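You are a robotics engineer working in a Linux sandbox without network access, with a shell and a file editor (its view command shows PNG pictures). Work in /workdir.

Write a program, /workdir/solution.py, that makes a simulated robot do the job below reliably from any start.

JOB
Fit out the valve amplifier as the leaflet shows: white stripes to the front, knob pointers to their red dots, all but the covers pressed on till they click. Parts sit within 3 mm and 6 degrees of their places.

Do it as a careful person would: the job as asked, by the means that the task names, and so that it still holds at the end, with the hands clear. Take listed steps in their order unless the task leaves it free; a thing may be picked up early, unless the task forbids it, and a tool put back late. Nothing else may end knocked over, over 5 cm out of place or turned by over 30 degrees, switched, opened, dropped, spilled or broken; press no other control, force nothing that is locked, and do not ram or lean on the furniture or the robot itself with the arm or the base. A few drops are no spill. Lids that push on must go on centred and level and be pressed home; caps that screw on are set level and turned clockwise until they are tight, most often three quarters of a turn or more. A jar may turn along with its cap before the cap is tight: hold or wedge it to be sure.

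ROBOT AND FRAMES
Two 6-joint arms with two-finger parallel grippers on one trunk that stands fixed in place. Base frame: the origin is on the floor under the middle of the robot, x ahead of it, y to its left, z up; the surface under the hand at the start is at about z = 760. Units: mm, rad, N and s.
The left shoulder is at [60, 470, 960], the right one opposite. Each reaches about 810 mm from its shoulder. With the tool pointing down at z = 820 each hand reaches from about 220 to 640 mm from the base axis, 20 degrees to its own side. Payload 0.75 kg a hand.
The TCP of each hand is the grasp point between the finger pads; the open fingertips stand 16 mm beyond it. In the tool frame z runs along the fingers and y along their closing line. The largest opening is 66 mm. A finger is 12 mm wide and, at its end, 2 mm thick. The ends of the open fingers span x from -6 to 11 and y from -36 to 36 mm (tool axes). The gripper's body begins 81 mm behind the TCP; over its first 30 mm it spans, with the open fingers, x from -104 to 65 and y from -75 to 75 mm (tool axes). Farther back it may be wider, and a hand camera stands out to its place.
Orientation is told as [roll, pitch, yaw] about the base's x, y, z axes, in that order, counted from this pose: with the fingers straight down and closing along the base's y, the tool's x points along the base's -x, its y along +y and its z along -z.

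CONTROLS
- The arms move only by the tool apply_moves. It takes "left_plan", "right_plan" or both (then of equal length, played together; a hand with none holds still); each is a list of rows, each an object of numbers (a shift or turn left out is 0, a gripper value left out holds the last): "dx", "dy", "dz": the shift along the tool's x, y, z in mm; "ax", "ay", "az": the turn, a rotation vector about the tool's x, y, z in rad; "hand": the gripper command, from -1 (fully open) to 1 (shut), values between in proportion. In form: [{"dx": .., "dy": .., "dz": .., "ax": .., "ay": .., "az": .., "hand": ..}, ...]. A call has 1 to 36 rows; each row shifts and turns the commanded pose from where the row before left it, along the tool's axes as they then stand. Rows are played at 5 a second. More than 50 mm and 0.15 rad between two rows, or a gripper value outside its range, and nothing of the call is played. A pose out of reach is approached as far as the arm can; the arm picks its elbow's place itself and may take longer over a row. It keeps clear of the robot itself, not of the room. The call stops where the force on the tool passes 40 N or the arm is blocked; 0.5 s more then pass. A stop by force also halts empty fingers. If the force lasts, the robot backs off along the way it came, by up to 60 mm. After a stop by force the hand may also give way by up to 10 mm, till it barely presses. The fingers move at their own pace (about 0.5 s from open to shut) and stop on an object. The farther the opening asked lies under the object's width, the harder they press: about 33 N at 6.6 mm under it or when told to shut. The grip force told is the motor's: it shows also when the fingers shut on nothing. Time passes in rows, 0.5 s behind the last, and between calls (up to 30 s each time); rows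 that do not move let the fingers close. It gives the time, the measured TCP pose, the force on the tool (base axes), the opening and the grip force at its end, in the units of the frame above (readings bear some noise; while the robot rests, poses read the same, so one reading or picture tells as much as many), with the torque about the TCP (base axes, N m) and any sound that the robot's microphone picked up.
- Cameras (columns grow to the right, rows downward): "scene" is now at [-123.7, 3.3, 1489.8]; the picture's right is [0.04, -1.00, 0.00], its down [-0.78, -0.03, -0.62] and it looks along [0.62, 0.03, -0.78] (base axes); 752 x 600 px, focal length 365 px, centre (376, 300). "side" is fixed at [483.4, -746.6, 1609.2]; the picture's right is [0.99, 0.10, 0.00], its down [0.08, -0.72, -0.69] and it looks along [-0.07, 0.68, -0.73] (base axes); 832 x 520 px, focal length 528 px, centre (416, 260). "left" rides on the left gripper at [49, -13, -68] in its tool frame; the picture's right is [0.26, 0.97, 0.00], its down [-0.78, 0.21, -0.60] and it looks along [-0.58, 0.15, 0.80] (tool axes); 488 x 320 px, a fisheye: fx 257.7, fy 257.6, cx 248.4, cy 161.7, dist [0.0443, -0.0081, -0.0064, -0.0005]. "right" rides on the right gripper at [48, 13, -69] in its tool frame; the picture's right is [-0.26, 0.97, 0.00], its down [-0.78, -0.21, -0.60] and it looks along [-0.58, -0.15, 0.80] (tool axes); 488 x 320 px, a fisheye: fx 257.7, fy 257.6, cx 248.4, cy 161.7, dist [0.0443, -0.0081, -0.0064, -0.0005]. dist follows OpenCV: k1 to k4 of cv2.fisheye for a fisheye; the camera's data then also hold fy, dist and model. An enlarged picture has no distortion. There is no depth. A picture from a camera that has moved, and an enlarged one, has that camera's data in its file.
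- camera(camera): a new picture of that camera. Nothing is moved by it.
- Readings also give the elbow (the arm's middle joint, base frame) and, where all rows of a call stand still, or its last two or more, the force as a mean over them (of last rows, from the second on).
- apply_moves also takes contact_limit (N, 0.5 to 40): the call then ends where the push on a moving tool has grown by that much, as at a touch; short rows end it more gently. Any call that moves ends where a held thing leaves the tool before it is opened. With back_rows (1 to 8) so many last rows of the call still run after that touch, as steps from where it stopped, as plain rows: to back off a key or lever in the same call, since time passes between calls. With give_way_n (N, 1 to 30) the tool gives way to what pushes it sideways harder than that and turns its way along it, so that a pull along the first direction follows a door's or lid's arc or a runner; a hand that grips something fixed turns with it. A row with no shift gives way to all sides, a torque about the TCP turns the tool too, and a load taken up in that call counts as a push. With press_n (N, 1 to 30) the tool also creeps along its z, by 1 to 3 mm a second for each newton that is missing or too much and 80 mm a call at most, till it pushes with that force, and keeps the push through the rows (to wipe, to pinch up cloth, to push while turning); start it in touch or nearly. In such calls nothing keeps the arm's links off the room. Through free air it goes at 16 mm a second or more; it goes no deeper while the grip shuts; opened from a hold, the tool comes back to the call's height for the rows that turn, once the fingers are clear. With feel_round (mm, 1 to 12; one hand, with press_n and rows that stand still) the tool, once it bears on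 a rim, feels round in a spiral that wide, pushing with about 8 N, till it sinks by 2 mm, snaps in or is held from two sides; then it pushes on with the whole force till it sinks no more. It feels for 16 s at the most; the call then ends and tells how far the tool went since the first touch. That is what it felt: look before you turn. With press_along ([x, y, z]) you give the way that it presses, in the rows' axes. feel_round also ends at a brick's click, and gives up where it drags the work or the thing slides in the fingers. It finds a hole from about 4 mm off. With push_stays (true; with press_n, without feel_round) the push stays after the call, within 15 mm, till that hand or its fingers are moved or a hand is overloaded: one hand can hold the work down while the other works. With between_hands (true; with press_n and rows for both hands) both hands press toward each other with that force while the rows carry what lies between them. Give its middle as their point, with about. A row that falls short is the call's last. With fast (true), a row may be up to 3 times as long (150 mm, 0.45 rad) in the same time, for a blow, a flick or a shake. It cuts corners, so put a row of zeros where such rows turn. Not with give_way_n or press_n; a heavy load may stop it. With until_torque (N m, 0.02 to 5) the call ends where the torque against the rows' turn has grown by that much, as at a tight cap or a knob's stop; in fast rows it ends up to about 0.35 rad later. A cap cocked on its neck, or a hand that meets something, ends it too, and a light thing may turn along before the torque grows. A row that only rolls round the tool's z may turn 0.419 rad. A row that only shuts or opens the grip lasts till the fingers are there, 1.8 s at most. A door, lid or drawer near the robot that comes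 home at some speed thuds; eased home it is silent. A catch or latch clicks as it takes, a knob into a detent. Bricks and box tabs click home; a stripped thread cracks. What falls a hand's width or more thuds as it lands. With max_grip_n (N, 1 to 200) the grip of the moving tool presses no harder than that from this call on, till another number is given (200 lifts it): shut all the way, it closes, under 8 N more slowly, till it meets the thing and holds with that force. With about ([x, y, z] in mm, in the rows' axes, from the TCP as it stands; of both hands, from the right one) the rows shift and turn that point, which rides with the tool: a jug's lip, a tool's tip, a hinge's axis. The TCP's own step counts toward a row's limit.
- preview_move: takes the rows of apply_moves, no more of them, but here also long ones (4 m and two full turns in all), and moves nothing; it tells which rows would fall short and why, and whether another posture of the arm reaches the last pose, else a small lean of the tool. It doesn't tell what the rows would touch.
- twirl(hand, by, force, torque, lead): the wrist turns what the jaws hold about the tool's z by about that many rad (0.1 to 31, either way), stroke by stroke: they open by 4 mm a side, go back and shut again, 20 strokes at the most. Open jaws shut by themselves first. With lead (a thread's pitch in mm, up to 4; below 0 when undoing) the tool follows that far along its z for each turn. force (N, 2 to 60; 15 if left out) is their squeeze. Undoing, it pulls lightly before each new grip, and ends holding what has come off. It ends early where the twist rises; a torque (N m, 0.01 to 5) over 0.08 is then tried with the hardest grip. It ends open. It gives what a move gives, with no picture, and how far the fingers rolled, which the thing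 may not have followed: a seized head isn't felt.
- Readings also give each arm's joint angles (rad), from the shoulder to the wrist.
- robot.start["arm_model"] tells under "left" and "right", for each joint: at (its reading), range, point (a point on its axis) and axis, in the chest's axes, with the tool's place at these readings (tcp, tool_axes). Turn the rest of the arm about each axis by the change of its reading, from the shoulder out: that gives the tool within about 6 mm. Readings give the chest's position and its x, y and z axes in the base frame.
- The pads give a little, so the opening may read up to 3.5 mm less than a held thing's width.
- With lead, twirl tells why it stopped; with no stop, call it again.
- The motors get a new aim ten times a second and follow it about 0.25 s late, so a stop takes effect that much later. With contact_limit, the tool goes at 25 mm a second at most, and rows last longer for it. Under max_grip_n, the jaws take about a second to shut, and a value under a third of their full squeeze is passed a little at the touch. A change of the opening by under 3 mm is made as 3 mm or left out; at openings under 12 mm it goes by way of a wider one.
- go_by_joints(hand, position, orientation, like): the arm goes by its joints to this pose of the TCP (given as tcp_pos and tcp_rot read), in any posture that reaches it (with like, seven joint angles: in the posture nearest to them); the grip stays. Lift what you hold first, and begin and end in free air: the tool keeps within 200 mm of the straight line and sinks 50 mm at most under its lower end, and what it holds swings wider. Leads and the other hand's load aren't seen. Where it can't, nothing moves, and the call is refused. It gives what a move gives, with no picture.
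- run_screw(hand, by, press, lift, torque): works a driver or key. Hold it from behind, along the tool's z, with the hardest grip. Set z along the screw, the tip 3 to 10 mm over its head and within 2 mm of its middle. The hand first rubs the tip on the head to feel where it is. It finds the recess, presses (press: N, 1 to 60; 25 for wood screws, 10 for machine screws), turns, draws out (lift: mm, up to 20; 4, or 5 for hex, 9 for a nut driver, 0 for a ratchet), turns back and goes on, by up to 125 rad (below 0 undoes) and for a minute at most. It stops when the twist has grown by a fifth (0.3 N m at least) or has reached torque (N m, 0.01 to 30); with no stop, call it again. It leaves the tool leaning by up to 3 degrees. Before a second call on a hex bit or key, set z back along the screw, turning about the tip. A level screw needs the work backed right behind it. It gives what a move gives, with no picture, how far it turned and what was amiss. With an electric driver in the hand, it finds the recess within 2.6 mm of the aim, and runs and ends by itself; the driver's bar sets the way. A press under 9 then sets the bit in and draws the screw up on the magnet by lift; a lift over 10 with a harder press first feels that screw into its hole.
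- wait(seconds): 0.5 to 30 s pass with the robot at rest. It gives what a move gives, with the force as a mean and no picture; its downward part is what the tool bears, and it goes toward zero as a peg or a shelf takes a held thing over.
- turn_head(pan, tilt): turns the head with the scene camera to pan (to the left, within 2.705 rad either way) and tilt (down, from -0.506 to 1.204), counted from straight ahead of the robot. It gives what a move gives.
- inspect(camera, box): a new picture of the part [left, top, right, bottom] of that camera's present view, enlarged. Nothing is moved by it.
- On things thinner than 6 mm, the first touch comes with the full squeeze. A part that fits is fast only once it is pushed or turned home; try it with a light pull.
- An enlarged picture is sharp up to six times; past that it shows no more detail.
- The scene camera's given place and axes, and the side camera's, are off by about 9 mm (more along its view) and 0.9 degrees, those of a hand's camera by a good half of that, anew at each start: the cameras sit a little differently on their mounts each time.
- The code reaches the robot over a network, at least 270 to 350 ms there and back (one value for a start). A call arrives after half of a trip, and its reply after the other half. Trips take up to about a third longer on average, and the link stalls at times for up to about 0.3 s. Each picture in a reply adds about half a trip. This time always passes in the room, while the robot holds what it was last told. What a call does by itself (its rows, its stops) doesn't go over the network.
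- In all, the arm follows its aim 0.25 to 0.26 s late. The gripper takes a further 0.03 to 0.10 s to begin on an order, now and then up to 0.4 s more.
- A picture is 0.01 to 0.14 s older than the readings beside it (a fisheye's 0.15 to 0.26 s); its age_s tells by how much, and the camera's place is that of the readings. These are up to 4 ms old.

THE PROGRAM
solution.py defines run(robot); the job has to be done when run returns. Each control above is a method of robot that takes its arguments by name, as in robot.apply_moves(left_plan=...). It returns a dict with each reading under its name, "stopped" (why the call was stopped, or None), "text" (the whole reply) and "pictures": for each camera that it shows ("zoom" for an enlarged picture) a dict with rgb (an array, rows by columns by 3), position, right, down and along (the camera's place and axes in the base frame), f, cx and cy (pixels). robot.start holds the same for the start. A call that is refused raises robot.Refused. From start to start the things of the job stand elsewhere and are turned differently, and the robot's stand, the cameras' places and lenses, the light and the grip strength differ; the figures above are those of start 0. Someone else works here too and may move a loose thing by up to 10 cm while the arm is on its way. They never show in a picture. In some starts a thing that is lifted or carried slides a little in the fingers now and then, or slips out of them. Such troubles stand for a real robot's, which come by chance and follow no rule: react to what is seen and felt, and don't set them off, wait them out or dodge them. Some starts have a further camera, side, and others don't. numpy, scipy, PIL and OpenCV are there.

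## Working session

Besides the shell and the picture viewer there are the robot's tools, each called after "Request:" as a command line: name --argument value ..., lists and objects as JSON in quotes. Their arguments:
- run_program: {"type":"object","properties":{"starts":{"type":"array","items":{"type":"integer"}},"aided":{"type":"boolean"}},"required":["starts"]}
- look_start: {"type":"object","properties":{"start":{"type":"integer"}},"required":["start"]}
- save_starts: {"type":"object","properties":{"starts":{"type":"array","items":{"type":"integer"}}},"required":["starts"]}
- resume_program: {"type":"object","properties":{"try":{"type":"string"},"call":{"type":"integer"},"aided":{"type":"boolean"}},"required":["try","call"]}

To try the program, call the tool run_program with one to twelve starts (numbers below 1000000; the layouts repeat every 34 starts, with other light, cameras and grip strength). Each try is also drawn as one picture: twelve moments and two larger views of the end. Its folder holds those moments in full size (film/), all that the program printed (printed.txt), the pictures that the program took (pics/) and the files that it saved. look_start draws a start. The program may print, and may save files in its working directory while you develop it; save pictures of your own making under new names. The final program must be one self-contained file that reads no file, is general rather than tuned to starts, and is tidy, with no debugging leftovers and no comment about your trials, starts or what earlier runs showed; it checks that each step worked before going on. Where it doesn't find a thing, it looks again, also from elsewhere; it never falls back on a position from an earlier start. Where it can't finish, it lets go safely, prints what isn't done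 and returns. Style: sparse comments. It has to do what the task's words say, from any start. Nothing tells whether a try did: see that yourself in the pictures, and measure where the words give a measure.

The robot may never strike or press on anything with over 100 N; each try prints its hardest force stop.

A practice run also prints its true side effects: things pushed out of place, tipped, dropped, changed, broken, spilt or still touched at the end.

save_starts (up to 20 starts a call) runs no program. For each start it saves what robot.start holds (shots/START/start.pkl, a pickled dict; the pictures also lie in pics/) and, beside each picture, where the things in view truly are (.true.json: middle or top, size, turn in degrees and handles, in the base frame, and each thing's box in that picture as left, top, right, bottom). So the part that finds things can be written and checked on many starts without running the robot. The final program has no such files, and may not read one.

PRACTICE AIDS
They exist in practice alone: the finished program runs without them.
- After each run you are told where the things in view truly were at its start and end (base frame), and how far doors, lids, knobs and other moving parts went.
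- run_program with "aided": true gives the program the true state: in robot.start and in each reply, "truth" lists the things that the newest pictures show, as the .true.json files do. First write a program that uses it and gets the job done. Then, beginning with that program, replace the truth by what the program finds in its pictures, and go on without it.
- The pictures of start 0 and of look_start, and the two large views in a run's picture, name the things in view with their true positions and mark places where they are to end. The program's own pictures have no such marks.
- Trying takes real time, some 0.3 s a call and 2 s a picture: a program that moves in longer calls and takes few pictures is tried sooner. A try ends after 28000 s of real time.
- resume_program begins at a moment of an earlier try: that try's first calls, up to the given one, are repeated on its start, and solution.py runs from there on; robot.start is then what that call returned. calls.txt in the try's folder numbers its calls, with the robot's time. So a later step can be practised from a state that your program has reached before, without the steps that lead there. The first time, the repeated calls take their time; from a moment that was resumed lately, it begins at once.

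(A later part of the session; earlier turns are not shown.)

```bash
cd /workdir && cat b.sh && wc -l src/*.py dev/*.py && cat dev/debug.py && cat dev/e6.py && cat dev/ed.py
```

```text
cd /workdir; cat src/*.py dev/debug.py dev/${1:-e6}.py > solution.py && python3 -c "import solution"
   227 src/a_base.py
   164 src/b_arm.py
   240 src/c_parts.py
   150 src/d_vision.py
   203 src/e_search.py
   359 src/f_plan.py
   204 src/g_rig.py
   433 src/h_job.py
    56 dev/debug.py
    18 dev/e10.py
    16 dev/e11.py
    20 dev/e12.py
    24 dev/e13.py
    26 dev/e2.py
    26 dev/e3.py
    29 dev/e4.py
    57 dev/e5.py
    14 dev/e6.py
    30 dev/e7.py
    24 dev/e8.py
     9 dev/e9.py
     6 dev/ed.py
    30 dev/fake.py
    30 dev/kin.py
    92 dev/lib.py
    24 dev/mk11.py
   101 dev/rig0.py
    13 dev/t_find.py
    89 dev/vis.py
    45 dev/x0.py
  2759 total
import pickle,time,traceback
np.set_printoptions(suppress=True,linewidth=200)
def from_truth(views,truth,W):
    K={k.name:k for k in(COVER,CAPACITOR,RECTIFIER,POWER,DRIVER,KNOB,SHIELD)};parts=[];A=[];B=[]
    truth=[t for t in truth if t['name'] in K]
    for t in sorted(truth,key=lambda t:(t['tilt']>30,t['size'][2])):
        k=K[t['name']];c=apply(W,t['centre'])
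        if A:
            w=1/(norm(np.array(A)-c)+50)**2;c=c+w@(np.array(B)-A)/w.sum()*[1,1,0]
        vs=[v for v in views if v.inside(v.project(c),15) and (v.dist is None or norm(v.pose[:3,3]-c)<520)];S=CHASSIS+[s for p in parts for s in p.solids()]
        if t['tilt']<30:
            f=fit_edges(k,shift(*c)@turn(2,np.radians(t['yaw']))@shift(z=-k.length/2),vs,S,shift(*c),np.array([4,4,1,1,1,3.]))
        else:
            fs=[fit_edges(k,shift(*c)@turn(2,h)@turn(1,np.radians(t['tilt']))@shift(z=-k.length/2),vs[:4],S,shift(*c),np.array([2,2,1,2,2,12.])) for h in np.arange(16)*PI/8]
            f=max(fs,key=lambda f:f.share);f=fit_edges(k,f.pose,vs,S,shift(*c),np.array([2,2,1,3,3,5.]))
        p=Part(k,f.pose);adopt_fit(p,f,S);p.share=f.share;p.truth=t;parts.append(p)
        if t['tilt']<30:A.append(apply(W,t['centre']));B.append(p.centre)
    return parts
class Spy:
    def __init__(s,robot,job):s.r=robot;s.job=job;s.start=robot.start;s.Refused=robot.Refused;s.last=robot.start;s.truth=robot.start.get('truth')
    def __getattr__(s,n):
        def f(**k):
            r=getattr(s.r,n)(**k)
            if 't' in r:s.last=r
            if r.get('truth'):s.truth=r['truth']
            if n in('apply_moves','go_by_joints'):
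                ex=[l for l in r['text'].split('\n') if not l.startswith(('t:','left_','right_','chest','head','stops so far','left joints','right joints'))]
                if ex:s.job.say('TEXT',*ex)
            return r
        return f
class Debug(Job):
    def __init__(s,robot):
        s.f=open('notes.txt','w');s.log=[];s.fits=[];s.servo=[];s.presses=[];s.extra={};s.t0=time.process_time()
        super().__init__(Spy(robot,s))
    def say(s,*a):
        print(' '.join(f"[{s.robot.last['t']:.0f}|{time.process_time()-s.t0:.0f}] {' '.join(str(np.round(x,2 if np.size(x)==1 else 1) if isinstance(x,(np.ndarray,float,np.floating)) else x) for x in a)}".split()),file=s.f,flush=True)
    def note_view(s,v,pic):
        pic=dict(pic);pic['jpg']=cv2.imencode('.jpg',pic.pop('rgb'),[cv2.IMWRITE_JPEG_QUALITY,96,cv2.IMWRITE_JPEG_SAMPLING_FACTOR,cv2.IMWRITE_JPEG_SAMPLING_FACTOR_444])[1];v.n=len(s.log)
        s.log.append(dict(cam=v.camera,tag=[f.name for f in traceback.extract_stack()[-6:-2]],t=s.robot.last['t'],pic=pic,pose=v.pose,tools=[b.pose for b in s.arms],qs=[b.q for b in s.arms],widths=[b.width for b in s.arms],truth=s.robot.truth))
    def note_fit(s,part,fit,views):
        m=''
        if part.kind not in(COVER,SHIELD) and fit.count:
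            sc,w=mark_contrast(part.kind,fit,s.things(part));m=f'mark {(sc.argmax()+180)%360-180} {sc.max():.2f}'
        s.say(' fit',len(s.fits),nudge_of(inverse(part.pose)@fit.pose),fit.share,fit.count,m,*[norm((p-fit.pose)[:3,3]) for p in fit.by_view.values()])
        s.fits.append(dict(kind=part.kind.name,start=part.pose,pose=fit.pose,views=[v.n for v in views],slack=[v.slack for v in views],by={v.n:p for v,p in fit.by_view.items()},others=[(p.kind.name,p.pose) for p in s.loose+s.fitted if p is not part]))
    def note_servo(s,a,path):
        s.servo.append(dict(arm=a.name,q=a.q,aim=a.aim,heading=a.heading,step=path[-1]-path[max(len(path)-2,0)],goal=path[-1],t=s.robot.last['t'],err=nudge_of(inverse(a.pose_at(path[-1]))@a.pose),werr=(a.pose-a.pose_at(path[-1]))[:3,3],n=len(path),load=a.part and a.part.kind.name,F=a.force,T=s.robot.last[a.name+'_ft_torque']))
    def note_press(s,a,force,start):
        s.presses.append(dict(arm=a.name,q=a.q,aim=a.aim,heading=a.heading,force=force,F=a.force,T=s.robot.last[a.name+'_ft_torque'],hold=a.hold,start=start,pose=a.pose))
        s.say('  press',force,(a.pose-start)[:3,3],nudge_of(a.pose@inverse(start))[3:],'F',a.force)
    def note_plan(s,part,plan):
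        s.say('PLAN',part.kind.name,part.centre,'up' if part.upright else 'lying',part.keyed,plan.arm.name,plan.cost,*[f'h{apply(g,PAD[:3,3])[2]:.0f}/t{np.degrees(np.arccos(np.clip(-g[2,2],-1,1))):.0f}' for g in plan.grasps])
    def truthW(s):
        o=np.mean([a.base[:3,3]-a.shoulder[:3,3] for a in s.arms],0);return shift(o[0],o[1],-760)
    def save(s):
        pickle.dump(dict(log=s.log,fits=s.fits,servo=s.servo,presses=s.presses,W=s.truthW(),arms=[(a.base,a.offsets,a.mount) for a in s.arms],truth=s.robot.start.get('truth'),**s.extra),open('log.pkl','wb'))
ATTEMPTS=6
def run(robot):
    s=Debug(robot)
    try:
        s.start_up()
        for step in STEPS:
            for slot in step:
                if s.robot.last['t']>3600:return
                try:s.fit(slot,step[-1])
                except Setback as e:
                    s.say('GAVE UP',slot.kind.name,e)
                    if s.holder():return
    except Exception:s.say(traceback.format_exc())
    finally:s.save()
def edit(p,*pairs):
    p=p if p.startswith('/') else '/workdir/src/'+p;s=open(p).read()
    for a,b in pairs:
        if isinstance(a,tuple):i=s.index(a[0]);j=s.index(a[1],i+1) if a[1] else len(s);s=s[:i]+b+s[j:]
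        else:assert s.count(a)==1,(a,s.count(a));s=s.replace(a,b)
    open(p,'w').write(s)
```

```bash
cd /workdir && cat src/a_base.py src/b_arm.py
```

```text
"""Fits out the valve amplifier.

Poses are 4x4 matrices in the amplifier's frame: the origin lies on the table under the
middle of the chassis, x points to its back, y to its left and z up. Units are mm and rad.
"""
from collections import namedtuple
from contextlib import suppress
from functools import cached_property, lru_cache
from itertools import combinations

import cv2
import numpy as np
from scipy import ndimage
from scipy.optimize import least_squares
from scipy.spatial.transform import Rotation

PI = np.pi
X, Y, Z = np.eye(3)


# ---------------------------------------------------------------- geometry

def norm(v):
    return np.sqrt((v * v).sum(-1))


def unit(v):
    return v / (norm(v)[..., None] + 1e-12)


def wrap(angle):
    return (angle + PI) % (2 * PI) - PI


def shift(x=0.0, y=0.0, z=0.0):
    p = np.stack(np.broadcast_arrays(x, y, z), -1)
    T = np.zeros(p.shape[:-1] + (4, 4)) + np.eye(4)
    T[..., :3, 3] = p
    return T


def turn(axis, angle):
    i, j = (axis + 1) % 3, (axis + 2) % 3
    T = np.zeros(np.shape(angle) + (4, 4)) + np.eye(4)
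    T[..., i, i] = T[..., j, j] = np.cos(angle)
    T[..., j, i] = np.sin(angle)
    T[..., i, j] = -T[..., j, i]
    return T


def frame(R, p):
    T = shift(*p)
    T[:3, :3] = R
    return T


def inverse(T):
    out = np.zeros_like(T)
    out[..., :3, :3] = np.swapaxes(T[..., :3, :3], -1, -2)
    out[..., :3, 3:] = -out[..., :3, :3] @ T[..., :3, 3:]
    out[..., 3, 3] = 1
    return out


def apply(T, points):
    if T.ndim == 2:
        return np.asarray(points) @ T[:3, :3].T + T[:3, 3]
    return points @ np.swapaxes(T[..., :3, :3], -1, -2) + T[..., None, :3, 3]


def nudge(x):
    """A small motion, given as three shifts (mm) and three turns (hundredths of a rad)."""
    return frame(Rotation.from_rotvec(np.asarray(x[3:6]) / 100).as_matrix(), x[:3])


def nudge_of(T):
    return np.r_[T[:3, 3], Rotation.from_matrix(T[:3, :3]).as_rotvec() * 100]


def plane_grid(centre, half, step):
    nx, ny = (int(round(h / step)) for h in np.broadcast_to(half, 2))
    x, y = np.meshgrid(np.arange(-nx, nx + 1), np.arange(-ny, ny + 1), indexing="ij")
    return np.stack([x, y, 0 * x], -1) * step + centre


def circle(angles):
    return np.stack([np.cos(angles), np.sin(angles), 0 * angles], -1)


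# ---------------------------------------------------------------- cameras

class View:
    """One picture with the pose of its camera."""

    def __init__(self, picture):
        self.rgb = picture["rgb"].astype(np.float32)
        self.green = np.ascontiguousarray(self.rgb[..., 1])
        u, _, v = np.linalg.svd(np.column_stack([picture[k] for k in ("right", "down", "along")]))
        self.told = frame(u @ v, picture["position"])
        self.pose = self.told
        self.focal = np.array([picture["f"], picture.get("fy", picture["f"])])
        self.centre = np.array([picture["cx"], picture["cy"]]) - 0.5
        self.dist = picture.get("dist")
        self.size = np.array(self.rgb.shape[1::-1])
        self.robot = []
        self.slack = 1.0

    @cached_property
    def edges(self):
        """The structure tensor of the picture: xx - yy, 2 xy and xx + yy."""
        smooth = cv2.GaussianBlur(np.log(self.rgb + 25), (0, 0), 0.7)
        dx, dy = (cv2.Sobel(smooth, -1, *order, scale=0.125) for order in ((1, 0), (0, 1)))
        xx, yy, xy = (dx * dx).sum(2), (dy * dy).sum(2), (dx * dy).sum(2)
        return np.dstack([xx - yy, 2 * xy, xx + yy])

    def stretch(self, angle):
        return np.polyval([*self.dist[::-1], 1], np.minimum(angle, 1.4) ** 2)

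    def pixel(self, local):
        if self.dist is None:
            return local[..., :2] / np.maximum(local[..., 2:], 1e-3) * self.focal + self.centre
        radius = norm(local[..., :2]) + 1e-9
        angle = np.arctan2(radius, local[..., 2])
        return local[..., :2] * (angle * self.stretch(angle) / radius)[..., None] * self.focal + self.centre

    def project(self, points):
        return self.pixel(apply(inverse(self.pose), points))

    def inside(self, uv, border=2):
        return ((uv > border) & (uv < self.size - 1 - border)).all(-1)

    def sample(self, image, points):
        return lookup(image, self.project(points), cv2.INTER_CUBIC)


def lookup(image, uv, method=cv2.INTER_LINEAR):
    flat = np.clip(uv, -9, 9999).astype(np.float32).reshape(-1, 2)
    block = np.pad(flat, ((0, -len(flat) % 256), (0, 0))).reshape(-1, 256, 2)
    values = cv2.remap(image, block, None, method)
    return values.reshape(-1, *image.shape[2:])[:len(flat)].reshape(uv.shape[:-1] + image.shape[2:])


# ---------------------------------------------------------------- the chassis

DECK_Z = 45.0
SOCKET_Z = 58.0
MAT_Z = 8.0
SOCKETS = np.array([[x, y, SOCKET_Z] for x, ys in ((67, (47, 0, -47)), (0, (93, 31, -31, -93)),
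                                                   (-64, (53, -53))) for y in ys])
PIN_HOLES = 8.73 * circle(PI / 8 + np.arange(8) * PI / 4)
RED_DOTS = np.array([[-46.5, y, DECK_Z - 0.1] for y in (108, 0, -108)])


def socket_candidates(view, centre, half):
    step = 0.7
    grid = plane_grid(0, 10.6, step)
    holes = np.clip((norm(grid[:, :, None] - PIN_HOLES).min(2) - 1.5) / 1.5 + 0.5, 0, 1)
    template = holes * (0.35 + 0.65 * np.clip((norm(grid) - 4.2) / 1.5 + 0.5, 0, 1))
    area = plane_grid(centre, half, step)
    score = cv2.matchTemplate(view.sample(view.green, area), template.astype(np.float32),
                              cv2.TM_CCOEFF_NORMED)
    i, j = np.nonzero((score == ndimage.maximum_filter(score, 21)) & (score > 0.5))
    best = np.argsort(-score[i, j])[:25]
    return area[i[best] + len(grid) // 2, j[best] + len(grid) // 2]


def match_sockets(found, slack):
    """Pairs sockets with found spots by the best similarity transform."""
    spots, model = found[:, :2] @ [1, 1j], SOCKETS[:, :2] @ [1, 1j]
    pairs = np.argwhere(abs(model[:, None] - spots) < slack)
    best, result = 2.2, None
    for i, a in pairs:
        for j, b in pairs[pairs[:, 0] > i]:
            scale = (spots[a] - spots[b]) / (model[i] - model[j])
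            if abs(abs(scale) - 1) > 0.2 or abs(np.angle(scale)) > 0.6:
                continue
            gap = abs((model[:, None] - model[i]) * scale + spots[a] - spots)
            score = np.clip(1 - gap.min(1) / 12, 0, 1).sum() - abs(model[i] - spots[a]) / slack / 2
            if score > best:
                near = gap.min(1) < 9
                best, result = score, (SOCKETS[near], found[gap.argmin(1)[near]])
    return result


def find_dot(view, point, radius, search):
    step = 0.25
    template = np.clip((norm(plane_grid(0, radius + 1.1, step)) - radius) / 0.9 + 0.5, 0, 1)
    patch = view.sample(view.green, plane_grid(point, radius + 1.1 + search, step))
    score = cv2.matchTemplate(patch, template.astype(np.float32), cv2.TM_CCOEFF_NORMED)
    i, j = np.unravel_index(score.argmax(), score.shape)
    last = len(score) - 1
    if score[i, j] < 0.8 or not (0 < i < last and 0 < j < last):
        return None
    fine = [(a - c) / 2 / min(a - 2 * b + c, -1e-9) for a, b, c in (score[i - 1:i + 2, j], score[i, j - 1:j + 2])]
    return view.project(point + step * np.array([i + fine[0] - last / 2, j + fine[1] - last / 2, 0]))


def resect(view, points, pixels):
    start = view.pose

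    def misfit(x):
        return np.r_[(view.pixel(apply(inverse(start @ nudge(x)), points)) - pixels).ravel(), 0.01 * x]

    fit = least_squares(misfit, np.zeros(6), loss="soft_l1", f_scale=0.5)
    view.pose = start @ nudge(fit.x)
    return np.median(abs(fit.fun))


def locate_camera(view):
    """Corrects view.pose from the marks on the chassis; returns the marks and their pixels."""
    match = match_sockets(socket_candidates(view, SOCKET_Z * Z, (130, 160)), 45)
    if match is None:
        return None
    resect(view, match[0], view.project(match[1]))
    for search in (2, 1):
        marks = []
        for socket in SOCKETS:
            holes = [(p, uv) for p in socket + PIN_HOLES if (uv := find_dot(view, p, 1.5, search)) is not None]
            marks += holes if len(holes) >= 6 else []
        marks += [(p, uv) for p in RED_DOTS if (uv := find_dot(view, p, 2.3, 2)) is not None]
        if len(marks) < 22:
            return None
        points, pixels = map(np.array, zip(*marks))
        error = resect(view, points, pixels)
    return (points, pixels) if error < 0.4 else None


# ---------------------------------------------------------------- the arms

UPPER_ARM = shift(59.55, 0, 300)
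FOREARM = 300.0
WRIST_TO_TCP = 199.7
JOINT_LOW = np.array([-2.9, -1.6, 0.48, -2.9, 0.25, -2.95])
JOINT_HIGH = np.array([2.9, 1.17, 2.75, 2.9, 2.1, 2.95])
TOOL_DOWN = np.diag([-1.0, 1, -1])
FULL_OPENING = 66.0
ROLLS = np.array([True, False, False, True, False, True])
# Link, weight (N) and centre of mass.
WEIGHTS = ((1, 7.8, (42, 0, 210)), (2, 7.2, (0, 0, 190)), (4, 1.1, (0, 0, 45)), (5, 5.9, (-25, 0, 110)))
# By joint, in mrad or mrad per N m.
DROOP = np.array([0, 3.7, -1, 0, 0, 0])
SAG = np.array([5, 2.8, 2.3, 11, 5, 14])
FRICTION = np.array([3.2, 9.3, 5, 3.6, 4.1, 4.3])
LOAD_FRICTION = np.array([0, 1.55, 1.05, 0, 0, 0])
CREEP = np.array([0.6, 0.4, 1, 1, 1, 1]) / 1000
JITTER = np.array([0.7, 0.7, 0.7, 0.25, 0.25, 0.25])


class Arm:
    """Kinematics of one arm. Joint angles are those that the motors read."""

    def __init__(self, name, start):
        self.name = name
        self.side = 1 if name == "left" else -1
        chest = frame(np.array(start["chest axes"]).T, start["chest position"])
        self.shoulder = chest @ shift(*start["arm_model"][name]["point"][1])
        self.base = self.shoulder
        self.offsets = np.zeros(6)
        self.read(start)
        self.lens = View(start["pictures"][name])
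        self.mount = inverse(self.told) @ self.lens.told
        self.heading = np.zeros(6)
        self.restart(self.links(self.q)[-1])
        self.part = self.hold = None

    def read(self, reply):
        R = Rotation.from_euler("xyz", reply[self.name + "_tcp_rot"]).as_matrix() @ TOOL_DOWN
        self.told = frame(R, reply[self.name + "_tcp_pos"])
        self.q = self.solve(inverse(self.shoulder) @ self.told)
        self.width = reply[self.name + "_width"]
        self.force = np.array(reply[self.name + "_contact_force"])

    def links(self, q):
        """The frames of the six joints and of the tool, from the shoulder."""
        s = -self.side
        waist = turn(2, s * q[..., 0])
        upper = waist @ turn(1, q[..., 1])
        elbow = upper @ UPPER_ARM @ turn(1, q[..., 2])
        forearm = elbow @ shift(z=FOREARM) @ turn(2, s * q[..., 3])
        wrist = forearm @ turn(1, q[..., 4])
        roll = wrist @ turn(2, s * q[..., 5])
        return waist, upper, elbow, forearm, wrist, roll, roll @ shift(z=WRIST_TO_TCP)

    def solve(self, T):
        s = -self.side
        wrist = T[..., :3, 3] - WRIST_TO_TCP * T[..., :3, 2]
        upper, crank = norm(UPPER_ARM[:3, 3]), np.arctan2(UPPER_ARM[0, 3], UPPER_ARM[2, 3])
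        waist = np.arctan2(wrist[..., 1], wrist[..., 0])
        bend = np.arccos(np.clip((norm(wrist) ** 2 - upper ** 2 - FOREARM ** 2) / (2 * upper * FOREARM), -1, 0.975))
        lean = (np.arctan2(norm(wrist[..., :2]), wrist[..., 2])
                - np.arctan2(FOREARM * np.sin(bend), upper + FOREARM * np.cos(bend)))
        M = turn(1, -lean - bend) @ turn(2, -waist) @ T
        return np.stack([s * waist, lean - crank, bend + crank, s * np.arctan2(M[..., 1, 2], M[..., 0, 2]),
                         np.arccos(np.clip(M[..., 2, 2], -1, 1)), s * np.arctan2(M[..., 2, 1], -M[..., 2, 0])], -1)

    def pose_at(self, q):
        return self.base @ self.links(q + self.offsets)[-1]

    def joints_for(self, pose):
        return self.solve(inverse(self.base) @ pose) - self.offsets

    @property
    def pose(self):
        return self.pose_at(self.q)

    def jacobian(self, q, point):
        """How each joint moves a point (given from the shoulder) and turns the tool, as a nudge per rad."""
        links = np.array(self.links(q)[:6])
        axes = np.where(ROLLS[:, None], -self.side * links[:, :3, 2], links[:, :3, 1])
        return np.c_[np.cross(axes, point - links[:, :3, 3]), 100 * axes].T

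    def lag(self, q, load=0):
        """How far weight, friction and a further load (N m) leave the joints from their aims."""
        links = self.links(q + 0.001 * np.eye(7, 6))
        energy = sum(weight * links[k][:, 2] @ [*centre, 1] for k, weight, centre in WEIGHTS)
        load = load + energy[6] - energy[:6]
        return (DROOP + SAG * load - self.heading * (FRICTION + LOAD_FRICTION * abs(load))) / 1000

    def restart(self, command):
        """The robot has set its commanded pose anew, to about this one."""
        spread = self.jacobian(self.q, np.zeros(3)) * 0.004
        self.command, self.doubt = command, spread @ spread.T

    def track_command(self):
        """A Kalman update of the commanded pose from where a free move has ended."""
        moving = abs(self.heading) == 1
        effect = np.linalg.inv(self.jacobian(self.q, np.zeros(3)))[moving]
        jitter = (np.linalg.inv(self.jacobian(self.q, self.command[:3, 3])) * JITTER)[moving]
        surprise = (self.q - self.aim - self.lag(self.q))[moving]
        if norm((self.jacobian(self.q, self.command[:3, 3])[:3, moving] @ surprise)) > 4:
            self.restart(self.command)
        weight = np.linalg.inv(effect @ self.doubt @ effect.T + jitter @ jitter.T + 1e-6 * np.eye(len(surprise)))
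        gain = self.doubt @ effect.T @ weight
        self.command = nudge(gain @ surprise) @ self.command
        self.doubt = self.doubt - gain @ effect @ self.doubt + np.diag(0.03 * JITTER) ** 2

    def load_from(self, q, point, force):
        """The joint torques from a force on this point of the tool."""
        return force @ self.base[:3, :3] @ self.jacobian(q, apply(self.links(q)[-1], point))[:3] / 1000

    @property
    def aim(self):
        return self.solve(self.command)

    def rows(self, aims):
        """Turns joint aims into rows of apply_moves, rounded as the robot rounds them."""
        rows = []
        for aim in aims:
            parts = 2
            while parts > 1:
                way = nudge_of(inverse(self.command) @ self.links(aim)[-1])
                parts = int(max(norm(way[:3]) / 49, norm(way[3:]) / 14.7)) + 1
                step = (way / parts).round(1)
                self.command = self.command @ nudge(step)
                rows.append(dict(zip(("dx", "dy", "dz", "ax", "ay", "az"), (step / [1, 1, 1, 100, 100, 100]).tolist())))
        return rows

    def aims_along(self, path):
        aims = []
        for q, step in zip(path, np.diff(np.r_[[self.q], path], axis=0)):
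            self.heading = np.clip(step / CREEP, -1, 1) if step.any() else self.heading
            aims.append(q - self.lag(q))
        return aims


def joint_margin(q):
    return np.minimum(q - JOINT_LOW, JOINT_HIGH - q).min(-1)


def calibrate(arm, sightings, base, mount):
    """Fits the arm's base, joint offsets and camera mount to its sightings of the chassis."""
    spread = np.r_[30, 30, 2, 0.6, 0.6, 5, 2, 2, 8, 5, 8, 5, 5, 6, 1, 1, 1]
    joints = np.array([s[0] for s in sightings])

    def adopt(x):
        arm.base = base @ nudge(x[:6])
        arm.offsets = np.r_[0, x[6:11]] / 100
        arm.mount = mount @ nudge(x[11:])

    def misfit(x):
        adopt(x)
        cameras = inverse(arm.pose_at(joints) @ arm.mount)
        errors = [(view.pixel(apply(camera, points)) - pixels).ravel() * 7 / np.sqrt(len(points))
                  for camera, (_, view, points, pixels) in zip(cameras, sightings)]
        return np.concatenate(errors + [x / spread])

    fit = least_squares(misfit, np.zeros(len(spread)), loss="soft_l1")
    adopt(fit.x)
    return np.sqrt(2 * fit.cost / len(sightings))
```

```bash
cd /workdir && cat src/c_parts.py src/d_vision.py
```

```text
# ---------------------------------------------------------------- solids

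class Solid:
    """An upright box with rounded vertical edges; without flat sides it is a cylinder."""

    def __init__(self, pose, low, high, radius=0.0, half=(0, 0)):
        self.pose = pose @ shift(z=(low + high) / 2)
        self.into = inverse(self.pose)
        self.centre = self.pose[:3, 3]
        self.half = np.array([*half, (high - low) / 2])
        self.radius = radius
        self.reach = np.hypot(norm(self.half[:2]) + radius, self.half[2])

    def distance(self, points):
        x, y, z = np.moveaxis(abs(apply(self.into, points)) - self.half, -1, 0)
        return corner_distance(corner_distance(x, y) - self.radius, z)

    def surface(self, step):
        if self.radius:
            ring = self.radius * circle(np.linspace(0, 2 * PI, int(7 * self.radius / step) + 4, endpoint=False))
            heights = np.linspace(-self.half[2], self.half[2], int(2 * self.half[2] / step) + 2)
            points = [ring + z * Z for z in heights] + [ring[::2] / 2 + z * Z for z in heights[[0, -1]]]
            return apply(self.pose, np.concatenate(points))
        axes = [np.linspace(-h, h, int(2 * h / step) + 2) for h in self.half]
        grid = np.stack(np.meshgrid(*axes), -1).reshape(-1, 3)
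        return apply(self.pose, grid[np.isclose(abs(grid), self.half).any(1)])


def corner_distance(a, b):
    return np.minimum(np.maximum(a, b), 0) + np.sqrt(np.maximum(a, 0) ** 2 + np.maximum(b, 0) ** 2)


def block(pose, x, y, z):
    return Solid(pose @ shift(sum(x) / 2, sum(y) / 2), *z, half=((x[1] - x[0]) / 2, (y[1] - y[0]) / 2))


def distance_to(solids, points, limit=40.0):
    flat = points.reshape(-1, 3)
    result = np.full(len(flat), limit)
    square = (flat * flat).sum(1)
    for solid in solids:
        near = np.flatnonzero(square - 2 * flat @ solid.centre < (solid.reach + limit) ** 2 - solid.centre @ solid.centre)
        result[near] = np.minimum(result[near], solid.distance(flat[near]))
    return result.reshape(points.shape[:-1])


class Fingers:
    DEPTH = np.array([-72, -55, -40, -20, 0, 8, 16])
    BACK = np.array([-20, -27, -24, -17, -8, -4.5, -1.5])
    FRONT = np.array([20, 29, 25, 17.5, 11.5, 10, 8.5])
    THICKNESS = np.array([31, 28, 25, 18, 9.5, 6, 2.5])

    def __init__(self, pose, opening, sweep):
        self.pose, self.into, self.gap, self.sweep = pose, inverse(pose), opening / 2, sweep / 2
        self.centre, self.reach = apply(pose, -35 * Z), 80

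    def section(self, z):
        return (np.interp(z, self.DEPTH, table) for table in (self.BACK, self.FRONT, self.THICKNESS + self.sweep))

    def distance(self, points):
        x, y, z = np.moveaxis(apply(self.into, points), -1, 0)
        back, front, thickness = self.section(z)
        across = np.maximum(self.gap - abs(y), (abs(y) - self.gap - thickness) * 0.92)
        return corner_distance(corner_distance(np.maximum(back - x, x - front) * 0.93, across), abs(z + 28) - 44)

    def surface(self, step):
        points = []
        for z in (16, 11, 6, 0, -7, -14, -22, -30, -39, -48, -58):
            back, front, thickness = self.section(z)
            points += [[x, side * (self.gap + t), z] for x in np.linspace(back, front, int((front - back) / step) + 3)
                       for t in (0, thickness) for side in (1, -1)]
        return apply(self.pose, points)


def gripper_solids(pose, opening, sweep=0):
    return [Fingers(pose, opening, sweep),
            block(pose, (-34, 28), (-76, 76), (-97, -71)),
            block(pose, (-114, 20), (-25, 25), (-135, -94)),
            block(pose, (28, 65), (-25, 25), (-100, -69)),
            Solid(pose, -232, -132, 34)]


def arm_solids(arm, q):
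    links = arm.links(q + arm.offsets)
    return [block(arm.base @ links[1], (-30, 30), (-40, 40), (0, 300)),
            Solid(arm.base @ links[2], -70, FOREARM + 20, 42)]


TRANSFORMERS = np.array([[68, y, DECK_Z] for y in (104, -104)])
SHAFTS = np.array([[-66, y, DECK_Z] for y in (108, 0, -108)])
CHASSIS = ([Solid(shift(), 0, DECK_Z, half=(100, 135))]
           + [Solid(shift(*p), -13, 0, 15) for p in SOCKETS]
           + [Solid(shift(*p), 0, 43, half=(24, 24)) for p in TRANSFORMERS]
           + [Solid(shift(*p), 0, 15, 4) for p in SHAFTS])


# ---------------------------------------------------------------- the parts

class Round:
    """A kind of part that is turned about its z. Its x points to the stripe or pointer."""

    def __init__(self, name, profile):
        self.name = name
        self.z, self.r = np.array([row[:2] for row in profile], float).T
        self.colours = np.array([row[2] for row in profile[:-1]])
        self.length, self.radius = self.z[-1], self.r.max()
        self.slopes = unit(np.stack([np.diff(self.z), -np.diff(self.r)], -1))
        self.sharp = (self.colours[1:] != self.colours[:-1]) | ((self.slopes[1:] * self.slopes[:-1]).sum(1) < 0.5)

    def solids(self, pose):
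        pins = [Solid(pose, 0, self.z[0], 10)] if self.z[0] else []
        if "glass" not in self.colours:
            return [Solid(pose, self.z[0], self.length, self.radius)] + pins
        return pins + [Solid(pose, 11, 31, 14.8), Solid(pose, 31, self.length - 3.5, self.r[3]),
                       Solid(pose, self.length - 16, self.length, 0.65 * self.r[3])]

    def facing(self, eye, angles):
        """The cosine between each band's normal and the way to the eye, by band and angle."""
        out = circle(angles) @ eye - self.r[:-1, None]
        return (self.slopes[:, :1] * out + self.slopes[:, 1:] * (eye[2] - self.z[:-1, None])) / norm(eye)

    def skin(self, eye=None):
        """Points on the surface, or those that face an eye at this place, and their colours."""
        lengths = np.r_[0, np.cumsum(np.hypot(np.diff(self.z), np.diff(self.r)))]
        along = np.arange(2.5, lengths[-1], 4.0)
        band = np.searchsorted(lengths, along) - 1
        z, r = np.interp(along, lengths, self.z), np.interp(along, lengths, self.r)
        angles = np.linspace(0, 2 * PI, 20, endpoint=False)
        seen = np.ones(len(angles), bool) if eye is None else self.facing(eye, angles)[band] > 0.35
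        k, a = np.nonzero(seen & (r[:, None] > 5))
        return circle(angles[a]) * r[k, None] + z[k, None] * Z, self.colours[band[k]]

    def outline(self, eye):
        """Points on the edges that an eye at this place sees, and the edges' directions."""
        angles = np.linspace(0, 2 * PI, 40, endpoint=False)
        seen = self.facing(eye, angles) > 0
        k, a = np.nonzero((seen[1:] ^ seen[:-1]) | (seen[1:] & self.sharp[:, None]))
        points = [circle(angles[a]) * self.r[k + 1, None] + self.z[k + 1, None] * Z]
        ways = [circle(angles[a] + PI / 2)]
        for k in np.flatnonzero(np.diff(self.z) > 3):
            cosine = (self.r[k] - self.slopes[k, 1] / self.slopes[k, 0] * (eye[2] - self.z[k])) / (norm(eye[:2]) + 1e-6)
            if abs(cosine) < 0.97:
                for out in circle(np.arctan2(eye[1], eye[0]) + np.array([1, -1]) * np.arccos(cosine)):
                    a, b = (out * self.r[j] + self.z[j] * Z for j in (k, k + 1))
                    points.append(along_edge(a, b, eye))
                    ways.append(unit(b - a) + 0 * points[-1])
        return np.concatenate(points), np.concatenate(ways)


def along_edge(a, b, eye):
    count = int(norm(np.cross(b - a, unit(eye - a))) / 2.3) + 1
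    return a + (b - a) * ((np.arange(count) + 0.5) / count)[:, None]


class Box:
    def __init__(self, name, half, length):
        self.name, self.half, self.length, self.radius = name, half, length, max(half)

    def solids(self, pose):
        return [Solid(pose, 0, self.length, half=self.half)]

    def skin(self, eye=None):
        solid = self.solids(shift())[0]
        points = solid.surface(9)
        if eye is not None:
            points = points[solid.distance(points + 3 * unit(eye - points)) > 1]
        return points, np.full(len(points), "red")

    def outline(self, eye):
        half = np.array([*self.half, self.length / 2])
        middle, points, ways = half[2] * Z, [], []
        faces = [sign * axis for axis in (X, Y, Z) for sign in (1, -1)]
        for i, m in enumerate(faces):
            for n in faces[:i - i % 2]:
                if max((eye - middle - m * half) @ m, (eye - middle - n * half) @ n) > 0:
                    way = np.cross(m, n)
                    a, b = (middle + (m + n + end * way) * (half - 0.25) for end in (0.93, -0.93))
                    points.append(along_edge(a, b, eye))
                    ways.append(way + 0 * points[-1])
        return np.concatenate(points), np.concatenate(ways)


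class Tray(Box):
    RINGS = np.array([[x, y, MAT_Z] for x in (-95, 0, 95) for y in (-72, 0, 72)])
    INNER, OUTER, RIM = 10.5, 16.5, 12.0

    def solids(self, pose):
        return super().solids(pose) + [Solid(pose @ shift(*p), 0, self.RIM, self.OUTER) for p in self.RINGS]

    def outline(self, eye):
        points, ways = super().outline(eye)
        out = circle(np.arange(16) * PI / 8)
        rims = [p + radius * out + self.RIM * Z for p in self.RINGS for radius in (self.INNER, self.OUTER)]
        return np.concatenate([points[::4], *rims]), np.concatenate([ways[::4]] + [np.cross(Z, out)] * len(rims))


def valve(name, length, radius, colour):
    dome = [(length - drop, share * radius, "mirror") for drop, share in ((6.2, 0.97), (3, 0.73), (0.8, 0.39), (0, 0))]
    return Round(name, [(11, 0, colour), (11, 14.8, colour), (27, 14.8, "glass"),
                        (42 if radius > 15 else 29.9, radius, "glass"), (length - 8.7, radius, "glass"), *dome])


TRAY = Tray("tray", (140, 110), MAT_Z)
MAT = Box("mat", (140, 115), MAT_Z)
COVER = Box("transformer cover", (27, 27), 48.0)
CAPACITOR = Round("capacitor", [(11, 0, "black"), (11, 14.8, "black"), (27, 14.8, "blue"), (61.6, 14.8, "blue"),
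                                (63.2, 13.2, "blue"), (63.2, 11, "mirror"), (63.2, 0, "")])
RECTIFIER = valve("rectifier valve", 95.2, 17.9, "brown")
POWER = valve("power valve", 83.3, 14.5, "black")
DRIVER = valve("driver valve", 59.2, 13.75, "red")
KNOB = Round("amplifier knob", [(0, 0, "cream"), (0, 13.5, "cream"), (15.8, 13.5, "cream"), (16.5, 12.8, "cream"),
                                (16.5, 0, "")])
SHIELD = Round("valve shield", [(0, 0, "hollow"), (0, 16.9, "steel"), (0, 18.5, "steel"), (68, 18.5, "mirror"),
                                (68, 7, "hollow"), (68, 0, "")])
PLUGS = (CAPACITOR, RECTIFIER, POWER, DRIVER)


class Part:
    def __init__(self, kind, pose):
        self.kind, self.pose = kind, pose
        self.failures = 0
        self.forget_mark()

    def forget_mark(self):
        self.keyed = self.kind in (COVER, SHIELD)
        self.unseen = np.ones(360, bool)
        self.closed_end = 0.0

    @property
    def centre(self):
        return apply(self.pose, self.kind.length / 2 * Z)

    @property
    def upright(self):
        return abs(self.pose[2, 2]) > 0.85

    def solids(self):
        return self.kind.solids(self.pose)


# ---------------------------------------------------------------- measuring a part

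Fit = namedtuple("Fit", "pose share count by_view")
RAY_STEPS = 1.5 * 1.2 ** np.arange(34)


def in_sight(view, points, solids):
    """Which points the camera sees past these solids and the robot."""
    eye = view.pose[:3, 3]
    steps = RAY_STEPS[RAY_STEPS < norm(eye - points).min(initial=999) - 25]
    rays = points[:, None] + unit(eye - points)[:, None] * steps[:, None]
    free = distance_to(solids + view.robot, rays, 8.0) > 0.3 + 0.012 * steps
    return free.all(1) & view.inside(view.project(points), 3)


def edge_peaks(view, uv, normals, scale, reach):
    """The places (mm) and strengths of the best few edges across each point."""
    steps = np.arange(-reach, reach + 1e-6, np.clip(0.6 / np.median(scale), reach / 45, reach / 3))
    tensor = lookup(view.edges, uv[:, None] + (normals * scale[:, None])[:, None] * steps[:, None])
    nx, ny = normals.T[..., None]
    size = np.sqrt(tensor[..., 2]) + 1e-6
    response = (tensor[..., 0] * (nx * nx - ny * ny) + tensor[..., 1] * 2 * nx * ny) / size
    a, b, c = response[:, :-2], response[:, 1:-1], response[:, 2:]
    agreement = np.clip(b / size[:, 1:-1], 0, 1)
    strength = (b > a) * (b >= c) * agreement ** 3 * b * b / (b * b + 0.03 ** 2)
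    place = steps[1:-1] + (steps[1] - steps[0]) * np.clip((a - c) / 2 / np.minimum(a - 2 * b + c, -1e-9), -1, 1)
    best = np.argsort(-strength, 1)[:, :4]
    return np.take_along_axis(place, best, 1), np.take_along_axis(strength, best, 1)


def edge_evidence(kind, pose, view, solids, axes, reach):
    points, ways = kind.outline(apply(inverse(pose), view.pose[:3, 3]))
    points, ways = apply(pose, points), ways @ pose[:3, :3].T
    seen = in_sight(view, points, solids)
    if seen.sum() < 8:
        return None
    points, ways = points[seen], ways[seen]
    across = unit(np.cross(ways, view.pose[:3, 3] - points))
    uv = view.project(points)
    normals = unit(view.project(points + 0.1 * ways) - uv)[:, ::-1] * [1, -1]
    scale = ((view.project(points + 0.1 * across) - uv) * normals).sum(1) * 10
    place, strength = edge_peaks(view, uv, normals * np.sign(scale)[:, None], abs(scale), reach)
    R = axes[:3, :3]
    effect = np.c_[across @ R, np.cross(points - axes[:3, 3], across) @ R / 100]
    return effect, across @ view.pose[:3, :2], place, strength, np.hypot(0.35, 0.6 / scale)


def fit_edges(kind, pose, views, solids, axes, spread):
    """Moves a part until its outline meets the edges in the views.

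    spread tells how far it is expected to be off, along and about the given axes.
    The result holds the pose, the share of the outline that was found, how many of its
    points were in sight, and the pose as each view has it.
    """
    rng = np.random.default_rng(0)
    spread = np.r_[spread, np.repeat([view.slack for view in views], 2)]
    start, x = inverse(axes) @ pose, np.zeros(len(spread))
    wide = 2 * spread[:3].max() + 3
    for reach, tries in ((wide, 48), (min(wide, 5), 12), (2.5, 1)):
        found = [(i, e) for i, view in enumerate(views) if (e := edge_evidence(kind, pose, view, solids, axes, reach))]
        if not found:
            return Fit(pose, 0.0, 0, {})
        effect = np.concatenate([np.c_[e[0], np.kron(np.eye(len(views))[i], e[1])] for i, e in found])
        place, strength, noise = (np.concatenate([e[k] for _, e in found]) for k in (2, 3, 4))
        place = (place + (effect[:, :6] @ x[:6])[:, None]).astype(np.float32)
        guesses = x + rng.normal(size=(tries, len(x))) * spread * np.linspace(0, 1.3 * reach / wide, tries)[:, None]
        for blur in (0.22 * reach, 0.15 * reach, 0.1 * reach, 0.06 * reach, 0.03 * reach, 0, 0):
            variance = (noise ** 2 + blur ** 2).astype(np.float32)[:, None]
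            pull = strength * np.exp(-(place - (guesses @ effect.T).astype(np.float32)[..., None]) ** 2 / 2 / variance)
            weight = 0.25 * pull / variance
            normal = (effect.T * weight.sum(2)[:, None]) @ effect + np.diag(spread ** -2.0)
            guesses = np.linalg.solve(normal, ((weight * place).sum(2) @ effect)[..., None])[..., 0]
        support = pull.max(2).sum(1)
        best = np.argmax(support - 2 * ((guesses / spread) ** 2).sum(1))
        x = guesses[best]
        pose = axes @ nudge(x) @ start
    by_view = {views[i]: shift(*views[i].pose[:3, :2] @ x[6 + 2 * i:8 + 2 * i]) @ pose for i, _ in found}
    return Fit(pose, support[best] / len(noise), len(noise), by_view)


def mark_contrast(kind, fit, solids):
    """For each degree about the part's axis: how much it looks like the stripe or pointer, and how well it shows."""
    angles = np.radians(np.arange(360))
    out, sideways = circle(angles), circle(angles + PI / 2)
    if kind is KNOB:
        line, normals, width, sign = out[:, None] * np.arange(6, 12.0)[:, None] + 16.8 * Z, 0 * out + Z, 2.0, -1
    else:
        line, normals, width, sign = out[:, None] * 15.1 + np.arange(14, 25, 2)[:, None] * Z, out, 3.0, 1
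    across = width * np.array([-0.85, -0.3, 0, 0.3, 0.85])
    strip = line[:, :, None] + sideways[:, None, None] * across[:, None]
    total, weights = np.zeros(360), np.zeros(360)
    for view, pose in fit.by_view.items():
        eye = apply(inverse(pose), view.pose[:3, 3])
        to_eye = unit(eye - line[:, 3])
        seen = in_sight(view, apply(pose, line[::3].reshape(-1, 3)), solids).reshape(120, -1).repeat(3, 0)
        seen &= ((to_eye * normals).sum(1) > 0.12)[:, None]
        light = np.log(view.sample(view.rgb, apply(pose, strip))[..., 1:].mean(-1).clip(0) + 20) * sign
        contrast = (light[..., 1:4].mean(-1) - light[..., [0, 4]].max(-1)).clip(-0.1, 1)
        pixels = width * view.focal[0] / norm(eye) * norm(np.cross(sideways, to_eye))
        weight = (seen.sum(1) >= 4) * (abs((sideways * to_eye).sum(1)) < 0.85) * np.clip(pixels - 1.5, 0, 8) ** 2
        total += weight * (contrast * seen).sum(1) / np.maximum(seen.sum(1), 1)
        weights += weight
    return total / (weights + 0.5), weights


def end_for_end(kind, pose):
    return pose @ shift(z=kind.length) @ turn(0, PI)


def closed_end_evidence(fit, solids):
    """Above zero if a shield's vent hole shows at its top rather than at its foot."""
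    out, total = circle(np.arange(24) * PI / 12), 0
    for view, pose in fit.by_view.items():
        for sign, end in ((1, pose), (-1, end_for_end(SHIELD, pose))):
            face = end @ shift(z=SHIELD.length)
            eye = apply(inverse(face), view.pose[:3, 3])
            pixels = 7 * view.focal[0] / norm(eye) * unit(eye)[2]
            seen = in_sight(view, apply(face, 9 * out), solids)
            if pixels > 2 and seen.sum() > 16:
                light = np.log(view.sample(view.green, apply(face, out[seen, None] * np.array([[4.5], [9.5]]))).clip(0) + 20)
                total += sign * min(pixels - 2, 8) * (np.percentile(np.diff(light), 30).clip(0, 0.25) - 0.08)
    return total


def adopt_fit(part, fit, solids):
    """Gives the part the fitted pose, with x toward its mark. Tells whether the mark was seen."""
    part.pose = fit.pose
    if part.kind is SHIELD:
        part.closed_end = min(part.closed_end, 1) + closed_end_evidence(fit, solids)
        if part.closed_end < 0:
            part.pose, part.closed_end = end_for_end(SHIELD, fit.pose), -part.closed_end
    if part.kind in (COVER, SHIELD):
        return True
    score, weights = mark_contrast(part.kind, fit, solids)
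    peak = score.argmax()
    if score[peak] > {DRIVER: 0.2, RECTIFIER: 0.24, KNOB: 0.2}.get(part.kind, 0.3):
        near = np.arange(-7, 8)
        mass = (score[(peak + near) % 360] - score[peak] / 3).clip(0)
        part.pose = fit.pose @ turn(2, np.radians(peak + mass @ near / mass.sum()))
        part.keyed = True
        return True
    if part.keyed and np.roll(weights, 25)[:51].min() > 8:
        part.forget_mark()
    if not part.keyed:
        part.unseen = (part.unseen if (part.unseen & (weights < 4)).any() else True) & (weights < 4)
        hiding = ndimage.gaussian_filter1d(part.unseen * 1.0, 30, mode="wrap").argmax()
        part.pose, part.unseen = fit.pose @ turn(2, np.radians(hiding)), np.roll(part.unseen, -hiding)
    return False
```

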